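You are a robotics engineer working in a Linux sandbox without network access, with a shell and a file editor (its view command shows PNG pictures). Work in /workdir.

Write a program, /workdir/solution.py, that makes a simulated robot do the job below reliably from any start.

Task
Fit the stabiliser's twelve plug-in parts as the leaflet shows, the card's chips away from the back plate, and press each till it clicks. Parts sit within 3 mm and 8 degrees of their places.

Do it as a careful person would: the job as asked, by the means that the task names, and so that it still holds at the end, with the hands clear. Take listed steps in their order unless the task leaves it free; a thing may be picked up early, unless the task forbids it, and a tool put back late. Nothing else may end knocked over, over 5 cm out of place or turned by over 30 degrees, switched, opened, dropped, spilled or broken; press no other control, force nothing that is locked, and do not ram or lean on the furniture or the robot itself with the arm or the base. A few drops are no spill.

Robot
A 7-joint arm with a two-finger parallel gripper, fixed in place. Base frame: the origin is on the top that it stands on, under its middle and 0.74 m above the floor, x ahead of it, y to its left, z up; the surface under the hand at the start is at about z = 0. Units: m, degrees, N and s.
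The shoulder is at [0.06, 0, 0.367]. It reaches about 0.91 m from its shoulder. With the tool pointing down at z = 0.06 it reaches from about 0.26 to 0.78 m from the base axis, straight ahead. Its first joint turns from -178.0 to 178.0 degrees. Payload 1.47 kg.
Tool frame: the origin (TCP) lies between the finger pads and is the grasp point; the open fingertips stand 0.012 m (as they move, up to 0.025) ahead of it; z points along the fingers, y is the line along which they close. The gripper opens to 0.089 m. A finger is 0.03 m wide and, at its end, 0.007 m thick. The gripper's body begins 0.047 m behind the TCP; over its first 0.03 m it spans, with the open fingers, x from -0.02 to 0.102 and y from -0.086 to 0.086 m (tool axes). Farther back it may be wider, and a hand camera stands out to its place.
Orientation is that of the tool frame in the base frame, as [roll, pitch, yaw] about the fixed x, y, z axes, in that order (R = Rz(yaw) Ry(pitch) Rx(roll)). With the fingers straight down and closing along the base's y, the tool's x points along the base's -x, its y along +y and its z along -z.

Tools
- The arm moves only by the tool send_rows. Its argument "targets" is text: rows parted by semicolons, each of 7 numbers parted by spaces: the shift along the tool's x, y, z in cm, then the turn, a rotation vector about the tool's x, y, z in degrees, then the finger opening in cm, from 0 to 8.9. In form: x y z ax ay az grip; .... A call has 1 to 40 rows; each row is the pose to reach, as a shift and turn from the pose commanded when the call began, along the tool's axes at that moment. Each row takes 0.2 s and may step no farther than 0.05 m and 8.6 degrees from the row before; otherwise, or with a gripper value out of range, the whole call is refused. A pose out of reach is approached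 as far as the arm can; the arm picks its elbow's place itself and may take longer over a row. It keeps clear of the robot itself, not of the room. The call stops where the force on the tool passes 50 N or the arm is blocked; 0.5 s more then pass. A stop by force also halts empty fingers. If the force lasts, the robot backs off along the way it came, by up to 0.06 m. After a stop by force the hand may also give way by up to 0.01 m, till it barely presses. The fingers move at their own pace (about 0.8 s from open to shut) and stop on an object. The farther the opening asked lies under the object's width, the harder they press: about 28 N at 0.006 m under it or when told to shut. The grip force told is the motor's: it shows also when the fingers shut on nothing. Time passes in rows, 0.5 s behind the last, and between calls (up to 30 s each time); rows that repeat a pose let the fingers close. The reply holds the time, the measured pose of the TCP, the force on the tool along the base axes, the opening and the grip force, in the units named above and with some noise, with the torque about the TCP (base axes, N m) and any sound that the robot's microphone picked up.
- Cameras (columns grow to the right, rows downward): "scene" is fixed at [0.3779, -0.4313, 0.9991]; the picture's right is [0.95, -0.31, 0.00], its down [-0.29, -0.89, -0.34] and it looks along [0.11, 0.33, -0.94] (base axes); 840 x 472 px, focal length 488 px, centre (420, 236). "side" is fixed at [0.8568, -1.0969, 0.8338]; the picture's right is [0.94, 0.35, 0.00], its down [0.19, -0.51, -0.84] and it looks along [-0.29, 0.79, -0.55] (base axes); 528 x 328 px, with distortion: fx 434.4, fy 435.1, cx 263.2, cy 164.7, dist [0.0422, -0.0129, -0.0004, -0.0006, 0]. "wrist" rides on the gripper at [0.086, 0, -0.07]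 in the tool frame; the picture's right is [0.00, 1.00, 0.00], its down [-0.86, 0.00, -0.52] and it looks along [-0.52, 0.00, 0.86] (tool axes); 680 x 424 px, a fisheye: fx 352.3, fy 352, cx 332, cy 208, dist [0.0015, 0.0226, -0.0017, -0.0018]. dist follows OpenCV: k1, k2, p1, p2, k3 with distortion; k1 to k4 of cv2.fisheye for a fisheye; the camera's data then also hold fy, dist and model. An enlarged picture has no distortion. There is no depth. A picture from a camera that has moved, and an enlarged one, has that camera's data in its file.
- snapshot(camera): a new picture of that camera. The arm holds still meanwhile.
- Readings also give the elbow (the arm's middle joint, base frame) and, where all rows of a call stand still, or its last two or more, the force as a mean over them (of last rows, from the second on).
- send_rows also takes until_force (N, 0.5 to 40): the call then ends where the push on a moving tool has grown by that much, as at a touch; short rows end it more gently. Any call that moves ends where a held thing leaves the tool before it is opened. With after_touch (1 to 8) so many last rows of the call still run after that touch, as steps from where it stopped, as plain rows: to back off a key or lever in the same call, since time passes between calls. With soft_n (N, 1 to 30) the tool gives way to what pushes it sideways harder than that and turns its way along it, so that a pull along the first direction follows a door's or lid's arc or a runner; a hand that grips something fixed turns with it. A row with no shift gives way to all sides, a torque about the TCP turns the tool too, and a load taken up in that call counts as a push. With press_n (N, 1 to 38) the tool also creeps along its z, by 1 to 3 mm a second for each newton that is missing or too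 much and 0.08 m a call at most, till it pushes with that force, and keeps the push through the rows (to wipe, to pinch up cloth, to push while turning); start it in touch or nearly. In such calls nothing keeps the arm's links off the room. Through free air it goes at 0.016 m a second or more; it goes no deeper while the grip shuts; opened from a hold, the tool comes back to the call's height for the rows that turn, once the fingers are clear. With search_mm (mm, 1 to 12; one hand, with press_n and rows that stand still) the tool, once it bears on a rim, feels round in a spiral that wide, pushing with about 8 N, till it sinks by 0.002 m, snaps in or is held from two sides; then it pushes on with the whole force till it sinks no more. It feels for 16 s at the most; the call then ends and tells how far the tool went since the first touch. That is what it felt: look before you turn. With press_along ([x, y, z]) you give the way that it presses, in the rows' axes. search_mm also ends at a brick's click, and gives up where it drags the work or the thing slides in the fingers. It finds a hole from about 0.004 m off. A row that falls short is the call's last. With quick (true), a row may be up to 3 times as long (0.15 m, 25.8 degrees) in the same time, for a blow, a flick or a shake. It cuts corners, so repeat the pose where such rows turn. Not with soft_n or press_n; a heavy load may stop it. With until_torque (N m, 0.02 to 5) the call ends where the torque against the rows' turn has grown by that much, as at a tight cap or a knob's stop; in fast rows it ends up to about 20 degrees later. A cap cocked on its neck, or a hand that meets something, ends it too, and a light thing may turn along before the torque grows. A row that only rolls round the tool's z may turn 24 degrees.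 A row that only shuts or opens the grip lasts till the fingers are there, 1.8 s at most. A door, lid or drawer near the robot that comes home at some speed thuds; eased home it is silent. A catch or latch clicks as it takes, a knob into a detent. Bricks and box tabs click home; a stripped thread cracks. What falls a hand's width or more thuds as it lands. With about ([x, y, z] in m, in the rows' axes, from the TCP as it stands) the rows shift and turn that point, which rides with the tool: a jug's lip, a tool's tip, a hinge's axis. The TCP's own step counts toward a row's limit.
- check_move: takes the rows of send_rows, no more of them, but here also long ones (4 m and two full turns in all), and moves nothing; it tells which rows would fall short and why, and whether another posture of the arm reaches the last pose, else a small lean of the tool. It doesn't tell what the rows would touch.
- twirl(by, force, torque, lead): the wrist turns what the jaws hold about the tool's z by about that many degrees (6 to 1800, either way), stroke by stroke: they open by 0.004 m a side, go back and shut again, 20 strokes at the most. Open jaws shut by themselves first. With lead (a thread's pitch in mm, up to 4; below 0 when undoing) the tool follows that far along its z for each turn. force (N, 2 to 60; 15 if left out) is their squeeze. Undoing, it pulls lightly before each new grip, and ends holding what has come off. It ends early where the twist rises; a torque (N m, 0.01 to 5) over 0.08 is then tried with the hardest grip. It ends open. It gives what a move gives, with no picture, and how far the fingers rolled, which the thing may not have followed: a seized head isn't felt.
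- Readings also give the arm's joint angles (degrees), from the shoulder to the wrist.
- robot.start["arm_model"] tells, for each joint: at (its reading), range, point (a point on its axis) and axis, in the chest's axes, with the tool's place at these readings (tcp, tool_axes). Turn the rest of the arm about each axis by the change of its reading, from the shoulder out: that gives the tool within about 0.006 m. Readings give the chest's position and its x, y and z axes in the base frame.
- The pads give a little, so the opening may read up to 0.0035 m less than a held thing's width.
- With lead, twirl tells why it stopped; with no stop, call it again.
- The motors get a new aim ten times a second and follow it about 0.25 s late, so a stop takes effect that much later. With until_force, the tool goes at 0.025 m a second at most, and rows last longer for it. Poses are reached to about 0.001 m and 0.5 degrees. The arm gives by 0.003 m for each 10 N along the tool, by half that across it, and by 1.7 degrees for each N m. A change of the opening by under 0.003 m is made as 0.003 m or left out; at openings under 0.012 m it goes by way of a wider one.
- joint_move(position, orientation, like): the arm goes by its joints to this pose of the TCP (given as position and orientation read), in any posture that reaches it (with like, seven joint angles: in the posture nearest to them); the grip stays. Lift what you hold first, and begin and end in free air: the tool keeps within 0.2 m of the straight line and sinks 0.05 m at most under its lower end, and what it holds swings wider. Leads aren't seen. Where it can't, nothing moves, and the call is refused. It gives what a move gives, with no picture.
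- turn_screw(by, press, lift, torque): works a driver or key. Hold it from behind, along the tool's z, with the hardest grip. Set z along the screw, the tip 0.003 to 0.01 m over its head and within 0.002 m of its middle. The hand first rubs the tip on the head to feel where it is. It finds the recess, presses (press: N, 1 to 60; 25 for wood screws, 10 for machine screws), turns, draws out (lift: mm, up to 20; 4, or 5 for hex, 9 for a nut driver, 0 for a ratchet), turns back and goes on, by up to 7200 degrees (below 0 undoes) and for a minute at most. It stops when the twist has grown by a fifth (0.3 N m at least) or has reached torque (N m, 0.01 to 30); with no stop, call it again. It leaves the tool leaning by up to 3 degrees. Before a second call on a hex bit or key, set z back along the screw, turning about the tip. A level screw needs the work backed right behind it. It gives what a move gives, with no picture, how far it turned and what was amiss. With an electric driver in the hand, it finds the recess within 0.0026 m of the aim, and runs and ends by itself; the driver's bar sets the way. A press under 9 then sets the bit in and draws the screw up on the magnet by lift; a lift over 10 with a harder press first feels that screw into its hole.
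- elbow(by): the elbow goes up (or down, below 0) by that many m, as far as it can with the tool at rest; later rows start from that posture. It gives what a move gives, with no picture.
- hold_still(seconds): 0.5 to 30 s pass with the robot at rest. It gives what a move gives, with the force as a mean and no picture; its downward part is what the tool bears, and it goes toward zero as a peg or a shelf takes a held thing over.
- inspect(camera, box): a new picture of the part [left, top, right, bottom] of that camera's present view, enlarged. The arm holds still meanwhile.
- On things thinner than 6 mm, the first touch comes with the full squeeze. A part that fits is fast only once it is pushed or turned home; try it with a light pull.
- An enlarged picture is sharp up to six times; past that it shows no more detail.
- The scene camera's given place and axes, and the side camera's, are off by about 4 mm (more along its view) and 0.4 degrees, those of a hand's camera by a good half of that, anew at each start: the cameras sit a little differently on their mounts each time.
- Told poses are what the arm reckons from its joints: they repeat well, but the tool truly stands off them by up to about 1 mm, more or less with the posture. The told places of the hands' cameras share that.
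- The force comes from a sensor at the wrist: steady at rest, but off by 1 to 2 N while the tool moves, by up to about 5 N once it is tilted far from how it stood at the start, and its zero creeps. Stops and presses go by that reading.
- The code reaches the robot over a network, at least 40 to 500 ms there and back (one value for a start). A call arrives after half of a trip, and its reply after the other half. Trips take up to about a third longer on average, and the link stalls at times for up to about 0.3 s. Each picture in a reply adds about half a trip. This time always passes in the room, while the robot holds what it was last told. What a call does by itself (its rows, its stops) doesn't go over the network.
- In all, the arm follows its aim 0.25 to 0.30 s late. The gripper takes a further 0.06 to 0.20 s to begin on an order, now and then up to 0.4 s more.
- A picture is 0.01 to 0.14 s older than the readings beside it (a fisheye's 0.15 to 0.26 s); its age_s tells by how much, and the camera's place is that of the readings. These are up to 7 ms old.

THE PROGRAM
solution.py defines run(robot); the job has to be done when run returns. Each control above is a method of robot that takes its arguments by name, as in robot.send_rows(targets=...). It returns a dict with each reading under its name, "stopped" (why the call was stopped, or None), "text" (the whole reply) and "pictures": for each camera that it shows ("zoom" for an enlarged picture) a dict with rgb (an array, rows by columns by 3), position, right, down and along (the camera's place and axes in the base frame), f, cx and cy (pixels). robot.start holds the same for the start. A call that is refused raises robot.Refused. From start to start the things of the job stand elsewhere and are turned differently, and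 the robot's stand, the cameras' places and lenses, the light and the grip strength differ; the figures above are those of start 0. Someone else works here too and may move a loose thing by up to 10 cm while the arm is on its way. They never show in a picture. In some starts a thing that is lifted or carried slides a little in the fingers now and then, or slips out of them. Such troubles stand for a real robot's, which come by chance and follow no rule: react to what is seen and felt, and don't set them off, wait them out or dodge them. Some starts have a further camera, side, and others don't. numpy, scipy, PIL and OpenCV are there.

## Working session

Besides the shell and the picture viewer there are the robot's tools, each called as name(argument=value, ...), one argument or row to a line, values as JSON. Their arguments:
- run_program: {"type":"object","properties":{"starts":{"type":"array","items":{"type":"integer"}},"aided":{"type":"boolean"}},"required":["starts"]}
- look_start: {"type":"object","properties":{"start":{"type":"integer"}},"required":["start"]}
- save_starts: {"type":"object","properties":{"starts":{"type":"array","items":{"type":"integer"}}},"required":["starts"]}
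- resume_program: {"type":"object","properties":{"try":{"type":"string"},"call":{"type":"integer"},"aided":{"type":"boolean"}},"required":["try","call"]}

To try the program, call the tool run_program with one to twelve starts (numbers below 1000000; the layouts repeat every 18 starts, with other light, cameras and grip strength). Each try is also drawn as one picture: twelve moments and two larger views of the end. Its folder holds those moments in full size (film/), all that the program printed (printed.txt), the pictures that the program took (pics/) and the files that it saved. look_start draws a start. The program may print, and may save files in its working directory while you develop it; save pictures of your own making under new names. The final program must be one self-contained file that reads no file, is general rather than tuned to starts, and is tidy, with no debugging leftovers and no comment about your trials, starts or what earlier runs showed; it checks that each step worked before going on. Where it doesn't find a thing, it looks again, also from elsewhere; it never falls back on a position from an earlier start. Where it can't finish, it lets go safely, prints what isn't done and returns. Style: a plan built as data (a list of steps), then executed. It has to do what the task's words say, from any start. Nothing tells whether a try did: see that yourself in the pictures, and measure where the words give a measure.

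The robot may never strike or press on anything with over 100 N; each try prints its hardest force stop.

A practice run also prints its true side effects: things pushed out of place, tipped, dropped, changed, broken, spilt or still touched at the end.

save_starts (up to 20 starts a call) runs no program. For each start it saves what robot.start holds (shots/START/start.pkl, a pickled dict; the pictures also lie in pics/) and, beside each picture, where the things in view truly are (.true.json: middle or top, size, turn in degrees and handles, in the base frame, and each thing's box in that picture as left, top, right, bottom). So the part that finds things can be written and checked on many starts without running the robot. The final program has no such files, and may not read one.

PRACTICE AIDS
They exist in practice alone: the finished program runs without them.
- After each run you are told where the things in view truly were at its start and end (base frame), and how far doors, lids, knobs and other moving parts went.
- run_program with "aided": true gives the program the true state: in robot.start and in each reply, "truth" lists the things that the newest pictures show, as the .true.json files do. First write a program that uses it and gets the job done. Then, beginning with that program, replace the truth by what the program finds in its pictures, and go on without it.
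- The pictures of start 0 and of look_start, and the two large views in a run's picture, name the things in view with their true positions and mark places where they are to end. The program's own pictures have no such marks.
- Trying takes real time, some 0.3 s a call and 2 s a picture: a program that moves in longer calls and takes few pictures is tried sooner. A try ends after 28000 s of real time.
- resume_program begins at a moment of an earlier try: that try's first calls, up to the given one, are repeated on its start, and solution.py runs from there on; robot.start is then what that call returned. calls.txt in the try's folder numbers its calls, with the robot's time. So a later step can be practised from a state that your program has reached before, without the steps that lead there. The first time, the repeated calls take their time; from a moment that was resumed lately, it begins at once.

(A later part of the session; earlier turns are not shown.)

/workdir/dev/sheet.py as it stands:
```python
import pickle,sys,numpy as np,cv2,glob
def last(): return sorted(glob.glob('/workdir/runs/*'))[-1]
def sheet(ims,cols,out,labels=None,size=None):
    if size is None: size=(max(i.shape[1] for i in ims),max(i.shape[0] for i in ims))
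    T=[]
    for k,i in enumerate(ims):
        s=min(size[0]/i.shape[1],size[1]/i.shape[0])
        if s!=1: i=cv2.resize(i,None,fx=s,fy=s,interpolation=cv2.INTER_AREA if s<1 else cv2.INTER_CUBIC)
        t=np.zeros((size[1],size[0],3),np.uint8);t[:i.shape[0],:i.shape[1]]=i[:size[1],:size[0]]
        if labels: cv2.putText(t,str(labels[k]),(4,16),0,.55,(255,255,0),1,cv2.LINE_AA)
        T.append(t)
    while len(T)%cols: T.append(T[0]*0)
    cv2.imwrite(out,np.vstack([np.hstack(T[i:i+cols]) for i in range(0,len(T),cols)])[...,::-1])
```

```bash
cd /workdir && sed -n 1,520p solution.py
```

```text
"""Fit the stabiliser's twelve plug-in parts in the order of its leaflet.

Lengths are millimetres, angles degrees, poses 4x4 matrices.
"""
import contextlib
import functools
import itertools
from dataclasses import dataclass, field, replace

import cv2
import numpy as np
from scipy.ndimage import gaussian_filter1d
from scipy.spatial import ConvexHull
from scipy.spatial.transform import Rotation

# --------------------------------------------------------------------------- geometry

X, Y, Z = np.eye(3)


def pose(rotation=np.eye(3), position=(0, 0, 0)):
    T = np.eye(4)
    T[:3, :3], T[:3, 3] = rotation, position
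    return T


def shift(x=0.0, y=0.0, z=0.0):
    return pose(position=(x, y, z))


def turn(axis, angle):
    return pose(Rotation.from_rotvec(np.multiply(axis, angle), degrees=True).as_matrix())


def inv(T):
    return np.linalg.inv(T)


def apply(T, points):
    return np.asarray(points, float) @ T[:3, :3].T + T[:3, 3]


def unit(v):
    return v / np.maximum(np.linalg.norm(v, axis=-1, keepdims=True), 1e-12)


def twist(v):
    """Pose from a shift (v[:3]) and a rotation vector (v[3:])."""
    return pose(Rotation.from_rotvec(v[3:], degrees=True).as_matrix(), v[:3])


def untwist(T):
    return np.r_[T[:3, 3], Rotation.from_matrix(T[:3, :3]).as_rotvec(degrees=True)]


def apart(A, B):
    """Distance and angle between two poses."""
    v = untwist(inv(A) @ B)
    return np.linalg.norm(v[:3]), np.linalg.norm(v[3:])


def heading(v):
    return np.degrees(np.arctan2(v[..., 1], v[..., 0]))


def wrap(angle, period=360):
    return (angle + period / 2) % period - period / 2


DOWN = turn(X, 180)     # the tool pointing straight down


# --------------------------------------------------------------------------- the arm

ARM_RADIUS = 70
LEAST_ELBOW = 29    # the elbow is kept bent at least that far


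class Arm:
    """Kinematics, built from the robot's own description of its joints."""

    def __init__(self, start):
        model = start["arm_model"]
        chest = pose(np.array(start["chest axes"]).T, np.array(start["chest position"]) * 1000)
        self.points = apply(chest, np.array(model["point"]) * 1000)
        self.axes = unit(np.array(model["axis"]) @ chest[:3, :3].T)
        axes = Rotation.from_matrix(np.array(model["tool_axes"]).T).as_matrix()
        self.tool = chest @ pose(axes, np.array(model["tcp"]) * 1000)
        self.at = np.array(model["at"])
        self.low, self.high = np.array(model["range"]).T
        self.shoulder = self.points[1]

    def forward(self, q):
        """Tool poses, joint points and joint axes for rows of joint angles."""
        q = np.atleast_2d(q)
        R, p = np.tile(np.eye(3), (len(q), 1, 1)), np.zeros((len(q), 3))
        points, axes = [], []
        for j, angle in enumerate(np.radians(q - self.at).T):
            points.append(R @ self.points[j] + p)
            axes.append(R @ self.axes[j])
            K = np.cross(np.eye(3), self.axes[j])
            s, c = np.sin(angle)[:, None, None], np.cos(angle)[:, None, None]
            R = R @ (np.eye(3) + s * K + (1 - c) * (K @ K))
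            p = points[-1] - R @ self.points[j]
        T = np.tile(np.eye(4), (len(q), 1, 1))
        T[:, :3, :3], T[:, :3, 3] = R, p
        return T @ self.tool, np.stack(points, 1), np.stack(axes, 1)

    def follow(self, targets, q, rounds=25, tidy=0.0):
        """Joint angles near q that reach the targets, and whether they do."""
        q = np.array(np.broadcast_to(q, (len(targets), 7)), float)
        for left in range(rounds, -1, -1):
            T, points, axes = self.forward(q)
            spin = Rotation.from_matrix(targets[:, :3, :3] @ T[:, :3, :3].transpose(0, 2, 1))
            error = np.hstack([(targets - T)[:, :3, 3] / 300, spin.as_rotvec()])
            if not left:
                break
            J = np.dstack([np.cross(axes, T[:, None, :3, 3] - points) / 300, axes])
            P = J @ np.linalg.inv(J.transpose(0, 2, 1) @ J + 1e-3 * np.eye(6))
            wish = np.radians(np.clip(q, self.low + 30, self.high - 30) - q) * 2
            wish[:, 2] -= np.radians(q[:, 2])
            wish *= tidy if left > 5 else 0
            error = error - (wish[:, None] @ J)[:, 0]
            step = np.degrees((P @ error[..., None])[..., 0] + wish)
            step /= np.maximum(1, np.abs(step).max(1, keepdims=True) / 25)
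            q = np.clip(q + step, self.low + 6, self.high - 6)
            q[:, 3] = np.maximum(q[:, 3], LEAST_ELBOW)
        return q, np.abs(error).max(1) < 1e-3

    def solve(self, targets):
        """An elbow-up posture for each target, and how awkward it is (inf: out of reach)."""
        q, strain = self.solve_from(targets, 60)
        awkward = np.flatnonzero(strain > 1.5)
        if len(awkward):    # the wrist may bend the other way
            other, its_strain = self.solve_from(targets[awkward], -50)
            better = its_strain < strain[awkward]
            q[awkward[better]], strain[awkward[better]] = other[better], its_strain[better]
        return q, strain

    def solve_from(self, targets, wrist_bend):
        wrist = targets[:, :3, 3] - 250 * targets[:, :3, 2] - self.shoulder
        q = np.tile([0.0, 20, 0, 100, 0, wrist_bend, 0], (len(targets), 1))
        q[:, 0] = heading(wrist)
        seeded = self.forward(q)[0]
        relative = seeded[:, :3, :3].transpose(0, 2, 1) @ targets[:, :3, :3]
        roll = relative[:, 1, 0] - relative[:, 0, 1], relative[:, 0, 0] + relative[:, 1, 1]
        q[:, 6] = np.clip(np.degrees(np.arctan2(*roll)), -160, 160)
        q, reached = self.follow(targets, q, tidy=0.4)
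        return q, np.where(reached, self.strain(q), np.inf)

    def strain(self, q):
        """How awkward postures are (inf: the elbow is not up)."""
        near_limit = np.maximum(0, 25 - np.minimum(q - self.low, self.high - q)).sum(1)
        strain = near_limit / 10 + np.abs(q[:, 2]) / 30 + np.maximum(0, 50 - q[:, 3]) / 10
        strain += np.maximum(0, 20 - np.abs(q[:, 5])) / 10 + np.maximum(0, np.abs(q[:, 4]) - 70) / 40
        return np.where(np.abs(q[:, 2]) < 50, strain, np.inf)

    def balls(self, q):
        """Centres of balls (radius ARM_RADIUS) that fill the arm from the elbow to the wrist."""
        points = self.forward(q)[1]
        elbow, wrist, flange = points[:, 3], points[:, 4], points[:, 6]
        forearm = [elbow + (wrist - elbow) * t for t in np.linspace(0, 1, 6)]
        return np.stack(forearm + [(wrist + flange) / 2], 1)


# --------------------------------------------------------------------------- pictures


def camera_pose(picture):
    axes = np.array([picture["right"], picture["down"], picture["along"]]).T
    return pose(Rotation.from_matrix(axes).as_matrix(), np.array(picture["position"]) * 1000)


@dataclass
class View:
    """A picture without distortion, and the pose of the camera that took it."""
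    rgb: np.ndarray
    pose: np.ndarray
    f: float
    centre: np.ndarray
    tool: np.ndarray = None     # for the wrist camera: where the tool stood
    robot: tuple = ()           # the robot's own pieces that may show, as (body, pose) pairs

    @property
    def eye(self):
        return self.pose[:3, 3]

    def project(self, points):
        p = (points - self.eye) @ self.pose[:3, :3]
        return self.centre + self.f * p[..., :2] / np.maximum(p[..., 2:], 1e-6)

    def rays(self, pixels):
        p = (np.asarray(pixels, float) - self.centre) / self.f
        return unit(np.concatenate([p, np.ones_like(p[..., :1])], -1) @ self.pose[:3, :3].T)

    def scale(self, point):
        """Pixels to a millimetre at that point."""
        return self.f / ((point - self.eye) @ self.pose[:3, 2])

    def shows(self, pixels, margin=0):
        size = np.array(self.rgb.shape[1::-1])
        return ((pixels >= margin) & (pixels <= size - 1 - margin)).all(-1)


def raw_pixels(lens, camera, points):
    """Where a camera's unenlarged picture shows the points."""
    p = apply(inv(camera), points)
    radius = np.maximum(np.hypot(p[..., 0], p[..., 1]), 1e-9)
    angle = np.arctan2(radius, p[..., 2])
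    if lens.get("model") == "fisheye":
        reach = angle * (1 + sum(k * angle ** (2 * i + 2) for i, k in enumerate(lens["dist"])))
    else:
        reach = np.tan(np.minimum(angle, 1.5))
    return np.array([lens["cx"], lens["cy"]]) + lens["f"] * p[..., :2] * (reach / radius)[..., None]


# --------------------------------------------------------------------------- colours

HUES = {    # hue, its spread, and the weakest and strongest tint that count as the colour
    "blue": (183, 12, 0.35, 1.6), "orange": (1, 7, 0.56, 1.8), "red": (-27, 7, 0.45, 1.9),
    "yellow": (25, 5, 0.65, 1.9), "brass": (20, 7, 0.5, 1.8), "green": (105, 24, 0.33, 1.1),
    "mat": (95, 28, 0.08, 0.22), "wood": (8, 9, 0.2, 0.62),
}
GREYS = {   # least and most warmth, least and most brightness
    "black": (-0.06, 0.1, 0, 85), "grey": (-0.09, 0.06, 80, 999), "white": (-0.06, 0.09, 80, 999),
    "clear": (-0.08, 0.14, 80, 999), "steel": (-0.07, 0.07, 0, 999), "robot": (-0.07, 0.07, 0, 999),
}
LOOK_ALIKES = {"orange": ["wood", "brass"], "brass": ["wood", "yellow", "orange"], "yellow": ["brass"],
               **dict.fromkeys(GREYS, list(GREYS)), "white": ["grey", "clear", "steel", "robot"]}
MAT_COLOUR = np.array([87, 100, 88])
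WOOD_TINT = np.array([0.27, 0.04])


def tint(rgb):
    """Warmth and greenness, which stay the same in light and shade."""
    r, g, b = np.moveaxis(np.log(np.asarray(rgb, np.float32) + 4), -1, 0)
    return np.stack([(r - b) / 2 ** .5, (2 * g - r - b) / 6 ** .5], -1)


def likeness(tints, colour):
    """From 0 to 1, how much the tints look like the named colour."""
    if colour in GREYS:
        coolest, warmest = GREYS[colour][:2]
        off = np.square((tints - np.clip(tints, (coolest, -0.05), (warmest, 0.055))) / 0.02).sum(-1)
    else:
        hue, spread, weakest, strongest = HUES[colour]
        strength = np.linalg.norm(tints, axis=-1)
        nearest = np.clip(strength, weakest, strongest)
        off = ((strength - nearest) / (0.2 * nearest + 0.01)) ** 2 + (wrap(heading(tints) - hue) / spread) ** 2
    return np.exp(-off / 2)


def tinged(rgb, colour):
    """From 0 to 1, how much the pixels look like that colour on a face that mirrors the wooden table."""
    shares = (0.5, 1.0) if colour == "black" else (0.35,) if colour in GREYS else (0.6,)
    like = np.max([likeness(tint(rgb) - share * WOOD_TINT, colour) for share in shares], 0)
    return like * np.clip((70 - rgb.mean(-1)) / 20, 0, 1) if colour == "black" else like


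# --------------------------------------------------------------------------- solids


class Solid:
    """A convex solid of one colour."""

    def __init__(self, points, colour):
        self.points, self.colour = np.array(points, float), colour
        hull = ConvexHull(self.points)
        same = np.abs(hull.equations[:, None] - hull.equations).max(-1) < 1e-4
        first, face = np.unique(same.argmax(1), return_inverse=True)
        self.planes = hull.equations[first]
        edges = sorted((*sorted(np.delete(hull.simplices[i], k)), *sorted((face[i], face[j])))
                       for i, around in enumerate(hull.neighbors) for k, j in enumerate(around)
                       if face[i] < face[j])
        self.edges = self.points[np.array(edges)[:, :2]]
        self.flanks = self.planes[np.array(edges)[:, 2:], :3]

    def depth(self, points):
        return -(points @ self.planes[:, :3].T + self.planes[:, 3]).max(-1)

    def moved(self, T):
        twin = object.__new__(Solid)
        twin.points, twin.colour = apply(T, self.points), self.colour
        twin.planes = self.planes @ inv(T)
        twin.edges, twin.flanks = apply(T, self.edges), self.flanks @ T[:3, :3].T
        return twin


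def block(x, y, z, colour, bevel=0.0):
    """A box between the given limits; a single number is a width centred on zero."""
    limits = np.array([(-v / 2, v / 2) if np.isscalar(v) else v for v in (x, y, z)], float)
    signs = np.array(list(itertools.product((-1, 1), repeat=3)))
    middle, half = limits.mean(1), np.ptp(limits, axis=1) / 2
    insets = bevel * (1 - np.eye(3)) if bevel else np.zeros((1, 3))
    return Solid(np.vstack([middle + signs * (half - inset) for inset in insets]), colour)


def turned(profile, colour, sides=32):
    """A round solid about z from (radius, height) pairs."""
    angles = np.arange(sides) * 2 * np.pi / sides
    return Solid([(r * np.cos(a), r * np.sin(a), z) for r, z in profile for a in angles], colour)


def placed(solids, x=0.0, y=0.0, z=0.0):
    return [solid.moved(shift(x, y, z)) for solid in solids]


class Body:
    """Solids that move together, with marks: lines that show on their faces."""

    def __init__(self, solids, marks=()):
        self.solids, self.marks = list(solids), list(marks)
        self.colours = np.array([s.colour for s in solids])
        self.planes = np.vstack([s.planes for s in solids])
        self.first_plane = np.cumsum([0] + [len(s.planes) for s in solids[:-1]])
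        self.edges = np.vstack([s.edges for s in solids])
        self.flanks = np.vstack([s.flanks for s in solids])
        self.points = np.vstack([s.points for s in solids])
        self.low, self.high = self.points.min(0), self.points.max(0)
        self.middle = (self.low + self.high) / 2
        self.radius = np.linalg.norm(self.points - self.middle, axis=1).max()
        self.area = np.sort(self.high - self.low)[1:].prod()    # of its broadest side

    @functools.lru_cache(None)
    def surface(self, spacing):
        """Evenly spread points on the outside of the body, their normals, colours and areas."""
        found = []
        for solid in self.solids:
            low, size = solid.points.min(0), np.ptp(solid.points, axis=0)
            counts = np.maximum(np.rint(size / spacing), 1).astype(int)
            cell = size / counts
            grid = low + (np.moveaxis(np.indices(counts), 0, -1) + 0.5) * cell
            for axis, sign in itertools.product(range(3), (-1, 1)):
                starts, way = np.take(grid, 0, axis).reshape(-1, 3), sign * np.eye(3)[axis]
                front = solid.planes[solid.planes[:, :3] @ way > 0.05]
                reach = -(starts @ front[:, :3].T + front[:, 3]) / (front[:, :3] @ way)
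                points, normals = starts + reach.min(1)[:, None] * way, front[reach.argmin(1), :3]
                keep = (np.abs(normals).argmax(1) == axis) & (solid.depth(points) > -0.01)
                for other in self.solids:
                    keep &= other.depth(points + normals / 10) < 0
                areas = cell.prod() / cell[axis] / np.abs(normals[keep, axis])
                found.append((points[keep], normals[keep], np.full(keep.sum(), solid.colour, "U8"), areas))
        return [np.concatenate(column) for column in zip(*found)]

    def cast(self, eye, rays):
        """Distance along each ray to the body (inf: it misses), the solid and the normal met."""
        slope = (rays @ self.planes[:, :3].T).astype(np.float32)
        slope[slope == 0] = 1e-9
        reach = -(self.planes[:, :3] @ eye + self.planes[:, 3]).astype(np.float32) / slope
        entering = np.where(slope < 0, reach, -np.inf)
        enter = np.maximum.reduceat(entering, self.first_plane, 1)
        leave = np.minimum.reduceat(np.where(slope > 0, reach, np.inf), self.first_plane, 1)
        enter[(enter > leave) | (enter < 0)] = np.inf
        distance = enter.min(1)
        return distance, enter.argmin(1), self.planes[(entering == distance[:, None]).argmax(1), :3]


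def cast(view, pixels, things):
    """Distance, colour and normal of what the pixels show among (body, pose) pairs."""
    rays = view.rays(pixels)
    distance, colour = np.full(len(rays), np.inf), np.full(len(rays), "", dtype="U8")
    normal = np.zeros((len(rays), 3))
    for body, T in things:
        towards = apply(T, body.middle) - view.eye
        near = np.flatnonzero(np.linalg.norm(np.cross(rays, towards), axis=1) < body.radius)
        if len(near):
            d, solid, n = body.cast(apply(inv(T), view.eye), rays[near] @ T[:3, :3])
            first = d < distance[near]
            hit = near[first]
            distance[hit], colour[hit] = d[first], body.colours[solid[first]]
            normal[hit] = n[first] @ T[:3, :3].T
    return distance, colour, normal


# --------------------------------------------------------------------------- the stabiliser
# The chassis frame lies on the table under the chassis's middle, y towards the back plate.

MAT = 11.0          # top of the job board
BOARD_TOP = 23.1    # top of the circuit board
MAT_X, MAT_Y = (-328.5, 329), (-160.8, 137.3)


def rim(width, depth, wall, z, colour):
    sides = [block(wall, depth, z, colour).moved(shift(x=s * (width - wall) / 2)) for s in (-1, 1)]
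    ends = [block(width - 2 * wall, wall, z, colour).moved(shift(y=s * (depth - wall) / 2)) for s in (-1, 1)]
    return sides + ends


def fuse_holder():
    clip = [block(7, 14.8, (27, 30.5), "brass"), block(7, (-7.4, -5.4), (27, 38.5), "brass"),
            block(7, (5.4, 7.4), (27, 38.5), "brass")]
    solids = [block(49.2, 49.2, (BOARD_TOP, 27), "black")]
    for end, y in itertools.product((-1, 1), (-12.95, 12.95)):
        solids += placed(clip, 13.9 * end, y) + placed([block(3, 10, (27, 36), "black")], 20.9 * end, y)
    return solids


RELAY_SOCKET = [block(23.9, 29.5, (BOARD_TOP, 33), "black")]
SOCKETS = {  # place on the circuit board, shape
    "blue relay": ((-84.5, 3.8), RELAY_SOCKET),
    "orange relay": ((-37.75, 3.8), RELAY_SOCKET),
    "black relay": ((9.0, 3.8), RELAY_SOCKET),
    "fuse cover": ((-71.55, -59.9), fuse_holder()),
    "control card": ((71.7, 9.75), [block(47.3, 9.5, (BOARD_TOP, 31.1), "white")]),
    "green link block": ((-4.8, -71.75), [block(25.5, 13.4, (BOARD_TOP, 30.1), "green")]),
    "grey link block": ((42.0, -71.75), [block(20.7, 13.4, (BOARD_TOP, 30.1), "grey")]),
    "trimmer cap": ((89.6, -61.9), [turned([(8, BOARD_TOP), (8, 32.1)], "grey"),
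                                    turned([(2.95, 32.1), (2.95, 43.1), (2.2, 43.9)], "brass")]),
    "heat sink": ((41.85, -32.0), [block(10.1, 4.7, (BOARD_TOP, 38.5), "black", 0.4)]),
    "pilot lamp": ((-7.9, -37.0), [turned([(10, BOARD_TOP), (10, 31)], "black")]),
}
CIRCUIT_BOARD = Body([block((-109.3, 109.4), (-89.7, 31.6), (21.5, BOARD_TOP), "green")]
                     + [s for place, shape in SOCKETS.values() for s in placed(shape, *place)])
FRAME = Body(rim(260.6, 210.7, 9.3, (MAT, 18), "wood") + rim(240, 190, 2.5, (MAT, 21.5), "steel")
             + [block(236, 186, (MAT, 13), "steel"), block(240, (92, 95), (MAT, 56.5), "steel")])
TRANSFORMER = Body([block((-103.5, -20), (47.8, 77.8), (13, 60.5), "steel"),
                    block((-86, -38), (36, 91), (22, 52), "yellow", 5)])
WIRES = Body([block((-38, 108), (28, 58), (20, 40), "mixed")])
NESTS = [Body(placed(shape, x, y)) for x, y, shape in (
    (-184.7, -32, rim(49, 16, 2.5, (MAT, 21), "wood")), (-254.7, -32, rim(49, 16, 2.5, (MAT, 21), "wood")),
    (189.6, 56.3, [block(57, 15.3, (MAT, 18.6), "wood")]), (175, -12, rim(28, 17, 3.5, (MAT, 16), "wood")),
    (239.8, -12, rim(23, 17, 3.5, (MAT, 16), "wood")), (174.6, -76.8, [turned([(11, MAT), (11, 16)], "wood")]))]
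PERCHES = [nest.middle for nest in NESTS[:3]]     # long enough to lay the card on
JOB_BOARD = Body([block((-326.8, 327.4), (-159.1, 135.5), (10, MAT), "mat"), block(MAT_X, MAT_Y, (0, 10), "wood")])
LEAFLET = Body([Solid([(x, y, z) for x in (-232, 232) for y, z in ((160, 0), (345, 268), (356, 268), (356, 0))],
                      "mixed")])
WALL = Body([block(1400, (378, 450), (0, 2000), "white")])
LABEL = Body([block((-325, -277), (102, 132), (MAT, MAT + 0.1), "mixed")])
SCENERY = [JOB_BOARD, FRAME, TRANSFORMER, WIRES, CIRCUIT_BOARD, LEAFLET, LABEL, *NESTS]
LANDMARKS = Body([solid for body in (JOB_BOARD, FRAME, CIRCUIT_BOARD, *NESTS) for solid in body.solids])


def relay(colour):
    blades = [block(0.8, 4.4, (0, 7), "brass").moved(shift(x, y)) for x in (-6, 6) for y in (-7.35, 0, 7.35)]
    return Body([block(21, 28, (7, 38), colour, 1), *blades])


def link_block(width, colour):
    return Body([block(width, 13, (7, 23), colour, 1), block(width - 1.6, 8.4, (0, 7.6), colour, 0.5)])


def heat_sink():
    fins = [block(6.4, 1.4, (0, 26), "white").moved(shift(x, y)) for x in (-10.7, 10.7) for y in (-4.3, 0, 4.3)]
    seams = [[(-7.5, y, 16.6), (7.5, y, 16.6)] for y in (-5, 5)]
    seams += [[(x, -3.6, 16.6), (x, 3.6, 16.6)] for x in (-7.5, 7.5)]
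    seams += [[(x, y, 2), (x, y, 24)] for x in (-7.6, 7.6) for y in (-5, 5)]
    slot = [[(x, -4, 0), (x, 4, 0)] for x in (-5.9, 5.9)] + [[(-5, y, 0), (5, y, 0)] for y in (-3.6, 3.6)]
    return Body([block(15, 10, (0, 26), "white"), *fins], seams + slot)


def fuse():
    barrel = turned([(4.6, -18.9), (5.1, -18.4), (5.1, 18.4), (4.6, 18.9)], "white").moved(turn(Y, 90))
    cap_rims = [[apply(turn(X, a), (x, 0, 5.1)) for a in (roll, roll + 15)]
                for x in (-9.6, 9.6) for roll in range(0, 360, 15)]
    return Body([barrel], cap_rims)


FUSE = fuse()
COVER = Body([block(54, 54, (0, 23), "clear")])
CARD = Body([block(53.8, 1.8, (8, 46), "green"), block(40, 1.8, (0, 8), "brass"),
             block((-21.8, -2.1), (-4, -0.9), (19.9, 27.5), "black"),
             block((4.2, 13), (-4, -0.9), (13.8, 21.5), "black"),
             block((15, 22.9), (-6.4, -0.9), (12.8, 26.9), "blue")])
CAP = Body([turned([(9.7, 0), (9.7, 11.2)], "yellow"), turned([(9.4, 11.2), (9.4, 15), (8.4, 16)], "yellow")])
LAMP = Body([turned([(8, 8), (8, 22), (5, 25)], "red"), turned([(5.2, 0), (5.95, 0.8), (5.95, 8)], "brass")])


@dataclass(eq=False)
class Part:
    """A plug-in part. Its frame stands as the part does when fitted: z up, y to the back plate."""
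    name: str
    body: Body
    seat: np.ndarray        # in the chassis frame
    travel: float           # from the socket's mouth to the seat
    widths: dict            # between the faces that the pads may take, by axis
    turns: int = 2          # how many ways round it fits
    axis: int = None        # of a round part
    leans: tuple = (0,)     # how it may come to lean, about its x, in the play of its socket
    shallow: dict = field(default_factory=dict)     # widths that leave the fingertips little to hold by
    nests: tuple = ()       # poses in the job board's nests, in the chassis frame
    pose: np.ndarray = None  # in the base frame, while it is known
    last_seen: np.ndarray = None    # where it last lay for certain, or left the fingers
    fitted: bool = False

    @property
    def colour(self):
        return self.body.colours[0]

    @property
    def place(self):
        return apply(self.pose, self.body.middle)

    def spins(self):
        """The turns that leave it as it is."""
        rolls = range(0, 360, 20) if self.axis is not None else [0]
        return np.array([turn(Z, 360 * i / self.turns) @ turn(np.eye(3)[self.axis or 0], roll)
                         for i in range(self.turns) for roll in rolls])

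    def angle(self, A, B):
        """How far two poses are turned apart, leaving out turns that do not show."""
        traces = np.einsum("ij,kji->k", (inv(A) @ B)[:3, :3], self.spins[:, :3, :3])
        return np.degrees(np.arccos(np.clip((traces.max() - 1) / 2, -1, 1)))


def leaflet_parts():
    """The twelve parts in the order of the leaflet's steps."""
    def seat(name, z, y=0.0):
        return shift(*SOCKETS[name][0], z) @ shift(y=y)

    def part(name, body, z, *rest, **options):
        return Part(name, body, seat(name, z), *rest, **options)

    cartridge = dict(widths={0: 37.8}, shallow={1: 10.2}, axis=0,
                     nests=(shift(-184.8, -32, 22.9), shift(-254.8, -32, 22.9)))
    return [
        *(part(f"{colour} relay", relay(colour), 26, 7, {0: 21, 1: 28, 2: 38})
          for colour in ("blue", "orange", "black")),
        Part("rear fuse", FUSE, seat("fuse cover", 35.6, 12.95), 7, **cartridge),
        Part("front fuse", FUSE, seat("fuse cover", 35.6, -12.95), 7, **cartridge),
```

run_program(
  starts=[245,246,247,248,249,250],
)

```text
start 245: the program ran to its end; ended at 1159 s after 651 calls; force stops 0; side effects: none; picture: runs/051_start245/film.png
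truly, at the start (base frame, m): blue relay middle [0.41, 0.126, 0.022], turned 99.0 degrees; orange relay middle [0.39, 0.165, 0.022], turned -16.0 degrees; black relay middle [0.476, 0.114, 0.022], turned 64.0 degrees; cartridge fuse middle [0.385, 0.025, 0.023], turned -45.0 degrees; cartridge fuse middle [0.336, 0.074, 0.023], turned -45.0 degrees; fuse cover middle [0.331, -0.023, 0.023], turned -45.0 degrees; control card middle [0.712, -0.179, 0.034], turned -45.0 degrees; green link block middle [0.673, -0.197, 0.018], turned 37.0 degrees; grey link block middle [0.72, -0.229, 0.018], turned 126.0 degrees; pilot lamp middle [0.563, -0.321, 0.019], turned -100.0 degrees; heat sink middle [0.504, -0.256, 0.016], turned -14.0 degrees; trimmer cap middle [0.609, -0.309, 0.019], turned -116.0 degrees; stabiliser chassis middle [0.539, -0.083, 0.036], turned -45.0 degrees; stabiliser job board middle [0.53, -0.092, 0.011], turned -45.0 degrees
truly, at the end (base frame, m): blue relay middle [0.481, -0.021, 0.045], turned -45.0 degrees; orange relay middle [0.514, -0.054, 0.045], turned 135.0 degrees; black relay middle [0.548, -0.087, 0.045], turned 136.0 degrees; cartridge fuse middle [0.455, -0.066, 0.036], turned -45.0 degrees; cartridge fuse middle [0.437, -0.085, 0.036], turned -45.0 degrees; fuse cover middle [0.445, -0.075, 0.035], turned 45.0 degrees; control card middle [0.594, -0.13, 0.046], turned -45.0 degrees; green link block middle [0.484, -0.131, 0.035], turned -45.0 degrees; grey link block middle [0.518, -0.164, 0.035], turned -45.0 degrees; pilot lamp middle [0.507, -0.104, 0.036], turned 130.0 degrees; heat sink middle [0.546, -0.136, 0.036], turned -45.0 degrees; trimmer cap middle [0.559, -0.191, 0.041], turned -126.0 degrees
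All twelve parts are fitted.

start 246: the program ran to its end; ended at 775 s after 618 calls; force stops 0; side effects: none; picture: runs/051_start246/film.png
truly, at the start (base frame, m): blue relay middle [0.251, 0.161, 0.022], turned 95.0 degrees; orange relay middle [0.171, 0.28, 0.022], turned -176.0 degrees; black relay middle [0.289, 0.334, 0.022], turned -71.0 degrees; cartridge fuse middle [0.255, 0.24, 0.023], turned 0.0 degrees; cartridge fuse middle [0.185, 0.24, 0.023], turned 0.0 degrees; fuse cover middle [0.169, 0.386, 0.023], turned -13.0 degrees; control card middle [0.63, 0.326, 0.034], turned 0.0 degrees; green link block middle [0.626, 0.361, 0.018], turned -16.0 degrees; grey link block middle [0.537, 0.115, 0.018], turned 35.0 degrees; pilot lamp middle [0.633, 0.123, 0.019], turned 93.0 degrees; heat sink middle [0.729, 0.241, 0.016], turned -16.0 degrees; trimmer cap middle [0.714, 0.328, 0.019], turned -176.0 degrees; stabiliser leaflet middle [0.457, 0.53, 0.133], turned 0.0 degrees; stabiliser chassis middle [0.44, 0.272, 0.036], turned 0.0 degrees; stabiliser job board middle [0.44, 0.26, 0.011], turned 0.0 degrees
truly, at the end (base frame, m): blue relay middle [0.355, 0.276, 0.045], turned 0.0 degrees; orange relay middle [0.516, -0.111, 0.019], turned -152.0 degrees; black relay middle [0.289, 0.334, 0.022], turned 23.0 degrees; cartridge fuse middle [0.255, 0.24, 0.023], turned 0.0 degrees; cartridge fuse middle [0.185, 0.24, 0.023], turned 0.0 degrees; fuse cover middle [0.169, 0.386, 0.023], turned -13.0 degrees; control card middle [0.63, 0.326, 0.034], turned 0.0 degrees; green link block middle [0.626, 0.361, 0.018], turned -16.0 degrees; grey link block middle [0.537, 0.115, 0.018], turned 35.0 degrees; pilot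 lamp middle [0.635, 0.127, 0.019], turned 62.0 degrees; heat sink middle [0.729, 0.241, 0.016], turned -16.0 degrees; trimmer cap middle [0.714, 0.328, 0.019], turned -176.0 degrees; stabiliser job board middle [0.44, 0.26, 0.011], turned 0.0 degrees; stabiliser chassis middle [0.44, 0.272, 0.036], turned 0.0 degrees
orange relay: it is not to be found
orange relay: it is not to be found
orange relay: it is not to be found
orange relay: it is not to be found
orange relay: it is not to be found
Could not fit the orange relay: it is not to be found.
Not done: fit the orange relay; fit the black relay; fit the rear fuse; fit the front fuse; fit the fuse cover; fit the control card; fit the green link block; fit the grey link block; fit the trimmer cap; fit the heat sink; fit the pilot lamp; check the finished board; take the hand clear

start 247: the program ran to its end; ended at 953 s after 592 calls; force stops 0; side effects: none; picture: runs/051_start247/film.png
truly, at the start (base frame, m): blue relay middle [0.211, 0.355, 0.022], turned 116.0 degrees; orange relay middle [0.201, 0.436, 0.022], turned 56.0 degrees; black relay middle [0.273, 0.343, 0.022], turned 137.0 degrees; cartridge fuse middle [0.255, 0.29, 0.023], turned 0.0 degrees; cartridge fuse middle [0.185, 0.29, 0.023], turned 0.0 degrees; fuse cover middle [0.269, 0.192, 0.023], turned 121.0 degrees; control card middle [0.63, 0.376, 0.034], turned 0.0 degrees; green link block middle [0.595, 0.436, 0.018], turned -62.0 degrees; grey link block middle [0.63, 0.164, 0.018], turned -133.0 degrees; pilot lamp middle [0.59, 0.171, 0.019], turned 57.0 degrees; heat sink middle [0.674, 0.43, 0.016], turned 2.0 degrees; trimmer cap middle [0.497, 0.193, 0.019], turned -38.0 degrees; stabiliser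 leaflet middle [0.44, 0.58, 0.133], turned 0.0 degrees; stabiliser chassis middle [0.44, 0.322, 0.036], turned 0.0 degrees; stabiliser job board middle [0.44, 0.31, 0.011], turned 0.0 degrees
truly, at the end (base frame, m): blue relay middle [0.355, 0.326, 0.045], turned 0.0 degrees; orange relay middle [0.402, 0.326, 0.045], turned 1.0 degrees; black relay middle [0.449, 0.326, 0.045], turned 0.0 degrees; cartridge fuse middle [0.369, 0.275, 0.036], turned 0.0 degrees; cartridge fuse middle [0.368, 0.249, 0.036], turned 0.0 degrees; fuse cover middle [0.368, 0.262, 0.035], turned 180.0 degrees; control card middle [0.512, 0.329, 0.046], turned 0.0 degrees; green link block middle [0.435, 0.25, 0.035], turned -180.0 degrees; grey link block middle [0.482, 0.25, 0.035], turned 0.0 degrees; pilot lamp middle [0.432, 0.285, 0.036], turned 174.0 degrees; heat sink middle [0.482, 0.29, 0.036], turned 0.0 degrees; trimmer cap middle [0.53, 0.26, 0.041], turned 138.0 degrees
All twelve parts are fitted.

start 248: the program ran to its end; ended at 1077 s after 667 calls; force stops 0; side effects: none; picture: runs/051_start248/film.png
truly, at the start (base frame, m): blue relay middle [0.166, 0.372, 0.022], turned 144.0 degrees; orange relay middle [0.196, 0.304, 0.022], turned 26.0 degrees; black relay middle [0.27, 0.28, 0.022], turned 56.0 degrees; cartridge fuse middle [0.255, 0.24, 0.023], turned 0.0 degrees; cartridge fuse middle [0.185, 0.24, 0.023], turned 0.0 degrees; fuse cover middle [0.268, 0.136, 0.023], turned -111.0 degrees; control card middle [0.63, 0.326, 0.034], turned 0.0 degrees; green link block middle [0.622, 0.393, 0.018], turned 12.0 degrees; grey link block middle [0.555, 0.124, 0.018], turned 14.0 degrees; pilot lamp middle [0.709, 0.378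, 0.019], turned -95.0 degrees; heat sink middle [0.613, 0.156, 0.016], turned 75.0 degrees; trimmer cap middle [0.692, 0.31, 0.019], turned -18.0 degrees; stabiliser job board middle [0.44, 0.26, 0.011], turned 0.0 degrees; stabiliser chassis middle [0.44, 0.272, 0.036], turned 0.0 degrees
truly, at the end (base frame, m): blue relay middle [0.355, 0.277, 0.045], turned 0.0 degrees; orange relay middle [0.402, 0.277, 0.045], turned 0.0 degrees; black relay middle [0.449, 0.277, 0.045], turned 0.0 degrees; cartridge fuse middle [0.368, 0.225, 0.036], turned 180.0 degrees; cartridge fuse middle [0.369, 0.199, 0.036], turned 180.0 degrees; fuse cover middle [0.368, 0.212, 0.035], turned -90.0 degrees; control card middle [0.512, 0.279, 0.046], turned 0.0 degrees; green link block middle [0.435, 0.2, 0.035], turned -180.0 degrees; grey link block middle [0.482, 0.2, 0.035], turned 180.0 degrees; pilot lamp middle [0.432, 0.235, 0.036], turned -64.0 degrees; heat sink middle [0.482, 0.24, 0.036], turned 180.0 degrees; trimmer cap middle [0.53, 0.21, 0.041], turned 114.0 degrees
black relay: it no longer lies where it was seen
All twelve parts are fitted.

start 249: the program ran to its end; ended at 1368 s after 666 calls; force stops 0; side effects: none; picture: runs/051_start249/film.png
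truly, at the start (base frame, m): blue relay middle [0.219, 0.386, 0.022], turned 105.0 degrees; orange relay middle [0.257, 0.442, 0.022], turned 52.0 degrees; black relay middle [0.319, 0.446, 0.022], turned 45.0 degrees; cartridge fuse middle [0.305, 0.29, 0.023], turned 0.0 degrees; cartridge fuse middle [0.235, 0.29, 0.023], turned 0.0 degrees; fuse cover middle [0.322, 0.204, 0.023], turned 0.0 degrees; control card middle [0.68, 0.376, 0.034], turned 0.0 degrees; green link block middle [0.698, 0.452, 0.018], turned 140.0 degrees; grey link block middle [0.646, 0.128, 0.012], turned 37.0 degrees; pilot lamp middle [0.382, 0.198, 0.019], turned 174.0 degrees; heat sink middle [0.592, 0.195, 0.016], turned -176.0 degrees; trimmer cap middle [0.65, 0.217, 0.019], turned -46.0 degrees; stabiliser leaflet middle [0.49, 0.58, 0.133], turned 0.0 degrees
truly, at the end (base frame, m): blue relay middle [0.406, 0.327, 0.045], turned 0.0 degrees; orange relay middle [0.452, 0.326, 0.045], turned 0.0 degrees; black relay middle [0.499, 0.326, 0.046], turned -180.0 degrees; cartridge fuse middle [0.418, 0.275, 0.036], turned 0.0 degrees; cartridge fuse middle [0.418, 0.249, 0.036], turned 0.0 degrees; fuse cover middle [0.418, 0.262, 0.035], turned 90.0 degrees; control card middle [0.562, 0.329, 0.046], turned 0.0 degrees; green link block middle [0.485, 0.25, 0.035], turned 180.0 degrees; grey link block middle [0.532, 0.25, 0.035], turned 180.0 degrees; pilot lamp middle [0.482, 0.285, 0.036], turned -33.0 degrees; heat sink middle [0.532, 0.29, 0.036], turned -180.0 degrees; trimmer cap middle [0.58, 0.26, 0.041], turned 93.0 degrees
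heat sink: it no longer lies where it was seen
All twelve parts are fitted.

start 250: the program ran to its end; ended at 1579 s after 791 calls; force stops 0; side effects: none; picture: runs/051_start250/film.png
truly, at the start (base frame, m): blue relay middle [0.207, 0.347, 0.022], turned 11.0 degrees; orange relay middle [0.411, 0.148, 0.022], turned 49.0 degrees; black relay middle [0.333, 0.315, 0.022], turned 97.0 degrees; cartridge fuse middle [0.305, 0.24, 0.023], turned 0.0 degrees; cartridge fuse middle [0.235, 0.24, 0.023], turned 0.0 degrees; fuse cover middle [0.321, 0.157, 0.023], turned 31.0 degrees; control card middle [0.68, 0.326, 0.034], turned 0.0 degrees; green link block middle [0.618, 0.426, 0.012], turned 179.0 degrees; grey link block middle [0.734, 0.387, 0.018], turned -159.0 degrees; pilot lamp middle [0.749, 0.289, 0.019], turned 69.0 degrees; heat sink middle [0.62, 0.143, 0.016], turned 40.0 degrees; trimmer cap middle [0.729, 0.229, 0.019], turned 107.0 degrees; stabiliser chassis middle [0.49, 0.272, 0.036], turned 0.0 degrees; stabiliser leaflet middle [0.49, 0.53, 0.133], turned 0.0 degrees; stabiliser job board middle [0.49, 0.26, 0.011], turned 0.0 degrees
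truly, at the end (base frame, m): blue relay middle [0.405, 0.276, 0.045], turned 1.0 degrees; orange relay middle [0.452, 0.276, 0.045], turned 0.0 degrees; black relay middle [0.499, 0.276, 0.045], turned 0.0 degrees; cartridge fuse middle [0.418, 0.199, 0.036], turned 0.0 degrees; cartridge fuse middle [0.418, 0.225, 0.036], turned 180.0 degrees; fuse cover middle [0.418, 0.212, 0.035], turned 90.0 degrees; control card middle [0.562, 0.279, 0.046], turned 0.0 degrees; green link block middle [0.485, 0.2, 0.035], turned 180.0 degrees; grey link block middle [0.532, 0.2, 0.035], turned 0.0 degrees; pilot lamp middle [0.482, 0.235, 0.036], turned 28.0 degrees; heat sink middle [0.532, 0.24, 0.036], turned -180.0 degrees; trimmer cap middle [0.58, 0.21, 0.041], turned 113.0 degrees
grey link block: it slipped out of the fingers
grey link block: it slipped out of the fingers
heat sink: it slipped out of the fingers
All twelve parts are fitted.
```

View /workdir/runs/051_start246/film.png

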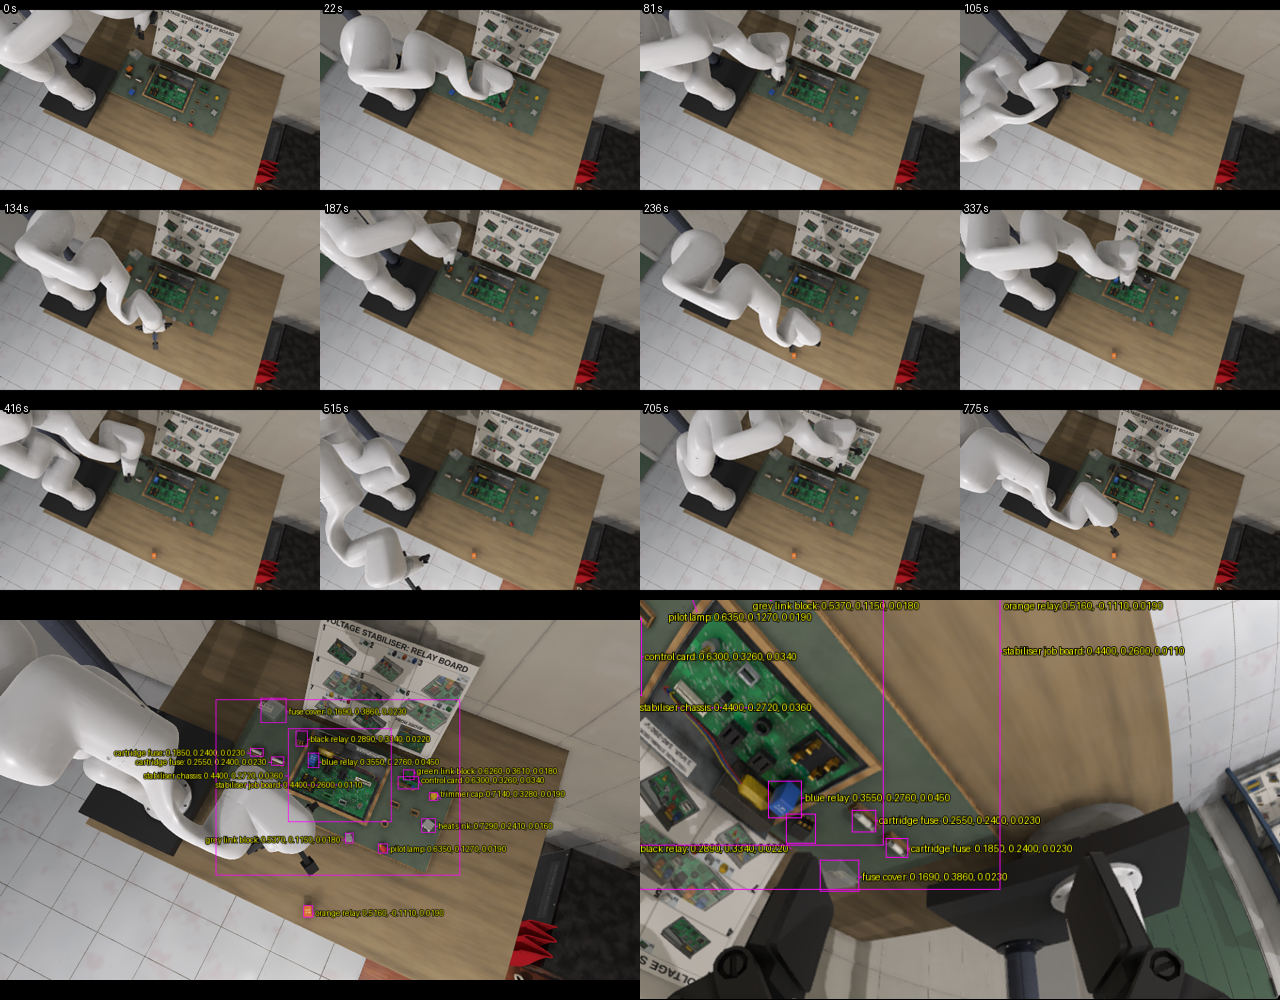

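```bash
cd /workdir && sed -n 1,140p runs/051_start246/calls.txt | cut -c1-200; ls runs/051_start246/pics | wc -l; cat dev/pics2.py
```

```text
1 0.1 s inspect
2 5.2 s send_rows
3 9.2 s send_rows
4 10.7 s joint_move
5 11.7 s hold_still
6 11.8 s inspect
7 15.8 s send_rows
8 17.4 s joint_move
9 18.4 s hold_still
10 18.5 s inspect
11 21.6 s send_rows
12 22.6 s hold_still
13 22.7 s inspect
14 25.8 s send_rows
15 26.8 s hold_still
16 26.9 s inspect
17 30.1 s send_rows
18 31.6 s joint_move
19 32.7 s hold_still
20 32.7 s inspect
21 35.8 s send_rows
22 36.8 s hold_still
23 36.9 s inspect
24 43.0 s send_rows
25 46.2 s send_rows
26 47.5 s joint_move
27 48.6 s hold_still
28 48.6 s inspect
29 48.7 s inspect
30 48.8 s inspect
31 48.9 s inspect
32 49.0 s inspect
33 49.1 s inspect
34 50.8 s send_rows
35 51.9 s hold_still
36 51.9 s inspect
37 52.0 s inspect
38 52.1 s inspect
39 52.2 s inspect
40 52.3 s inspect
41 52.4 s inspect
42 74.7 s send_rows
43 76.2 s joint_move
44 77.3 s hold_still
45 77.3 s inspect
46 80.7 s send_rows
47 81.8 s hold_still
48 81.8 s inspect
49 88.1 s send_rows
50 93.6 s send_rows
51 94.7 s hold_still
52 94.8 s inspect
53 95.9 s send_rows
54 97.9 s send_rows
55 99.3 s send_rows
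56 100.7 s send_rows
57 102.3 s send_rows
58 104.8 s send_rows
59 113.5 s send_rows
60 116.8 s send_rows
61 117.9 s send_rows
62 119.1 s send_rows
63 120.2 s hold_still
64 124.5 s send_rows
65 125.9 s send_rows
66 127.5 s send_rows
67 128.6 s send_rows
68 134.2 s send_rows
69 135.9 s joint_move
70 137.0 s hold_still
71 137.0 s inspect
72 140.3 s send_rows
73 141.3 s hold_still
74 141.4 s inspect
75 145.1 s send_rows
76 146.1 s hold_still
77 146.2 s inspect
78 147.3 s send_rows
79 149.5 s send_rows
80 150.9 s send_rows
81 152.3 s send_rows
82 153.8 s send_rows
83 154.7 s send_rows
84 158.9 s send_rows
85 160.9 s send_rows
86 161.9 s send_rows
87 163.5 s joint_move
88 164.7 s send_rows
89 165.8 s hold_still
90 165.8 s inspect
91 166.1 s inspect
92 167.4 s send_rows
93 168.4 s send_rows
94 169.4 s send_rows
95 171.5 s send_rows
96 172.9 s send_rows
97 174.7 s send_rows
98 176.2 s send_rows
99 177.6 s send_rows
100 179.2 s send_rows
101 180.3 s hold_still
102 180.3 s inspect
103 182.3 s send_rows
104 183.4 s hold_still
105 183.4 s inspect
106 186.8 s send_rows
107 187.8 s hold_still
108 188.0 s inspect
109 191.9 s send_rows
110 192.9 s hold_still
111 193.0 s inspect
112 194.1 s send_rows
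113 196.1 s send_rows
114 197.1 s send_rows
115 198.5 s send_rows
116 200.1 s send_rows
117 201.7 s send_rows
118 202.5 s send_rows
119 208.7 s send_rows
120 209.8 s hold_still
121 214.5 s send_rows
122 215.9 s send_rows
123 217.5 s send_rows
124 221.7 s send_rows
125 226.1 s send_rows
126 230.5 s joint_move
127 231.5 s hold_still
128 231.6 s inspect
129 235.7 s send_rows
130 236.8 s hold_still
131 236.8 s inspect
132 246.2 s send_rows
133 247.6 s joint_move
134 248.7 s hold_still
135 248.7 s inspect
136 248.8 s inspect
137 248.9 s inspect
138 249.0 s inspect
139 249.1 s inspect
140 249.2 s inspect
528
"""pics2.py RUN c0 c1 [wrist] : sheet of pictures of a clean run"""
import sys,glob,cv2,re
sys.path.insert(0,'/workdir/dev')
from sheet import sheet
d=sorted(glob.glob(f'/workdir/runs/{sys.argv[1]}*'))[0]
calls=[int(l.split()[0]) for l in open(d+'/calls.txt') if l.strip().endswith('inspect')]
F=sorted(glob.glob(d+'/pics/*_zoom.png'),key=lambda f:int(re.findall(r'(\d+)_zoom',f)[0]))
M=dict(zip(calls,F));print(len(calls),len(F))
C=[c for c in M if int(sys.argv[2])<=c<=int(sys.argv[3])]
I={c:cv2.imread(M[c])[...,::-1] for c in C}
if len(sys.argv)>4: C=[c for c in C if I[c].shape[0]==680 or I[c].shape[1]==680]
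n=min(len(C),8)
sheet([I[c] for c in C],n,'/workdir/dev/out.png',C,(1600//max(n,4),)*2)
```

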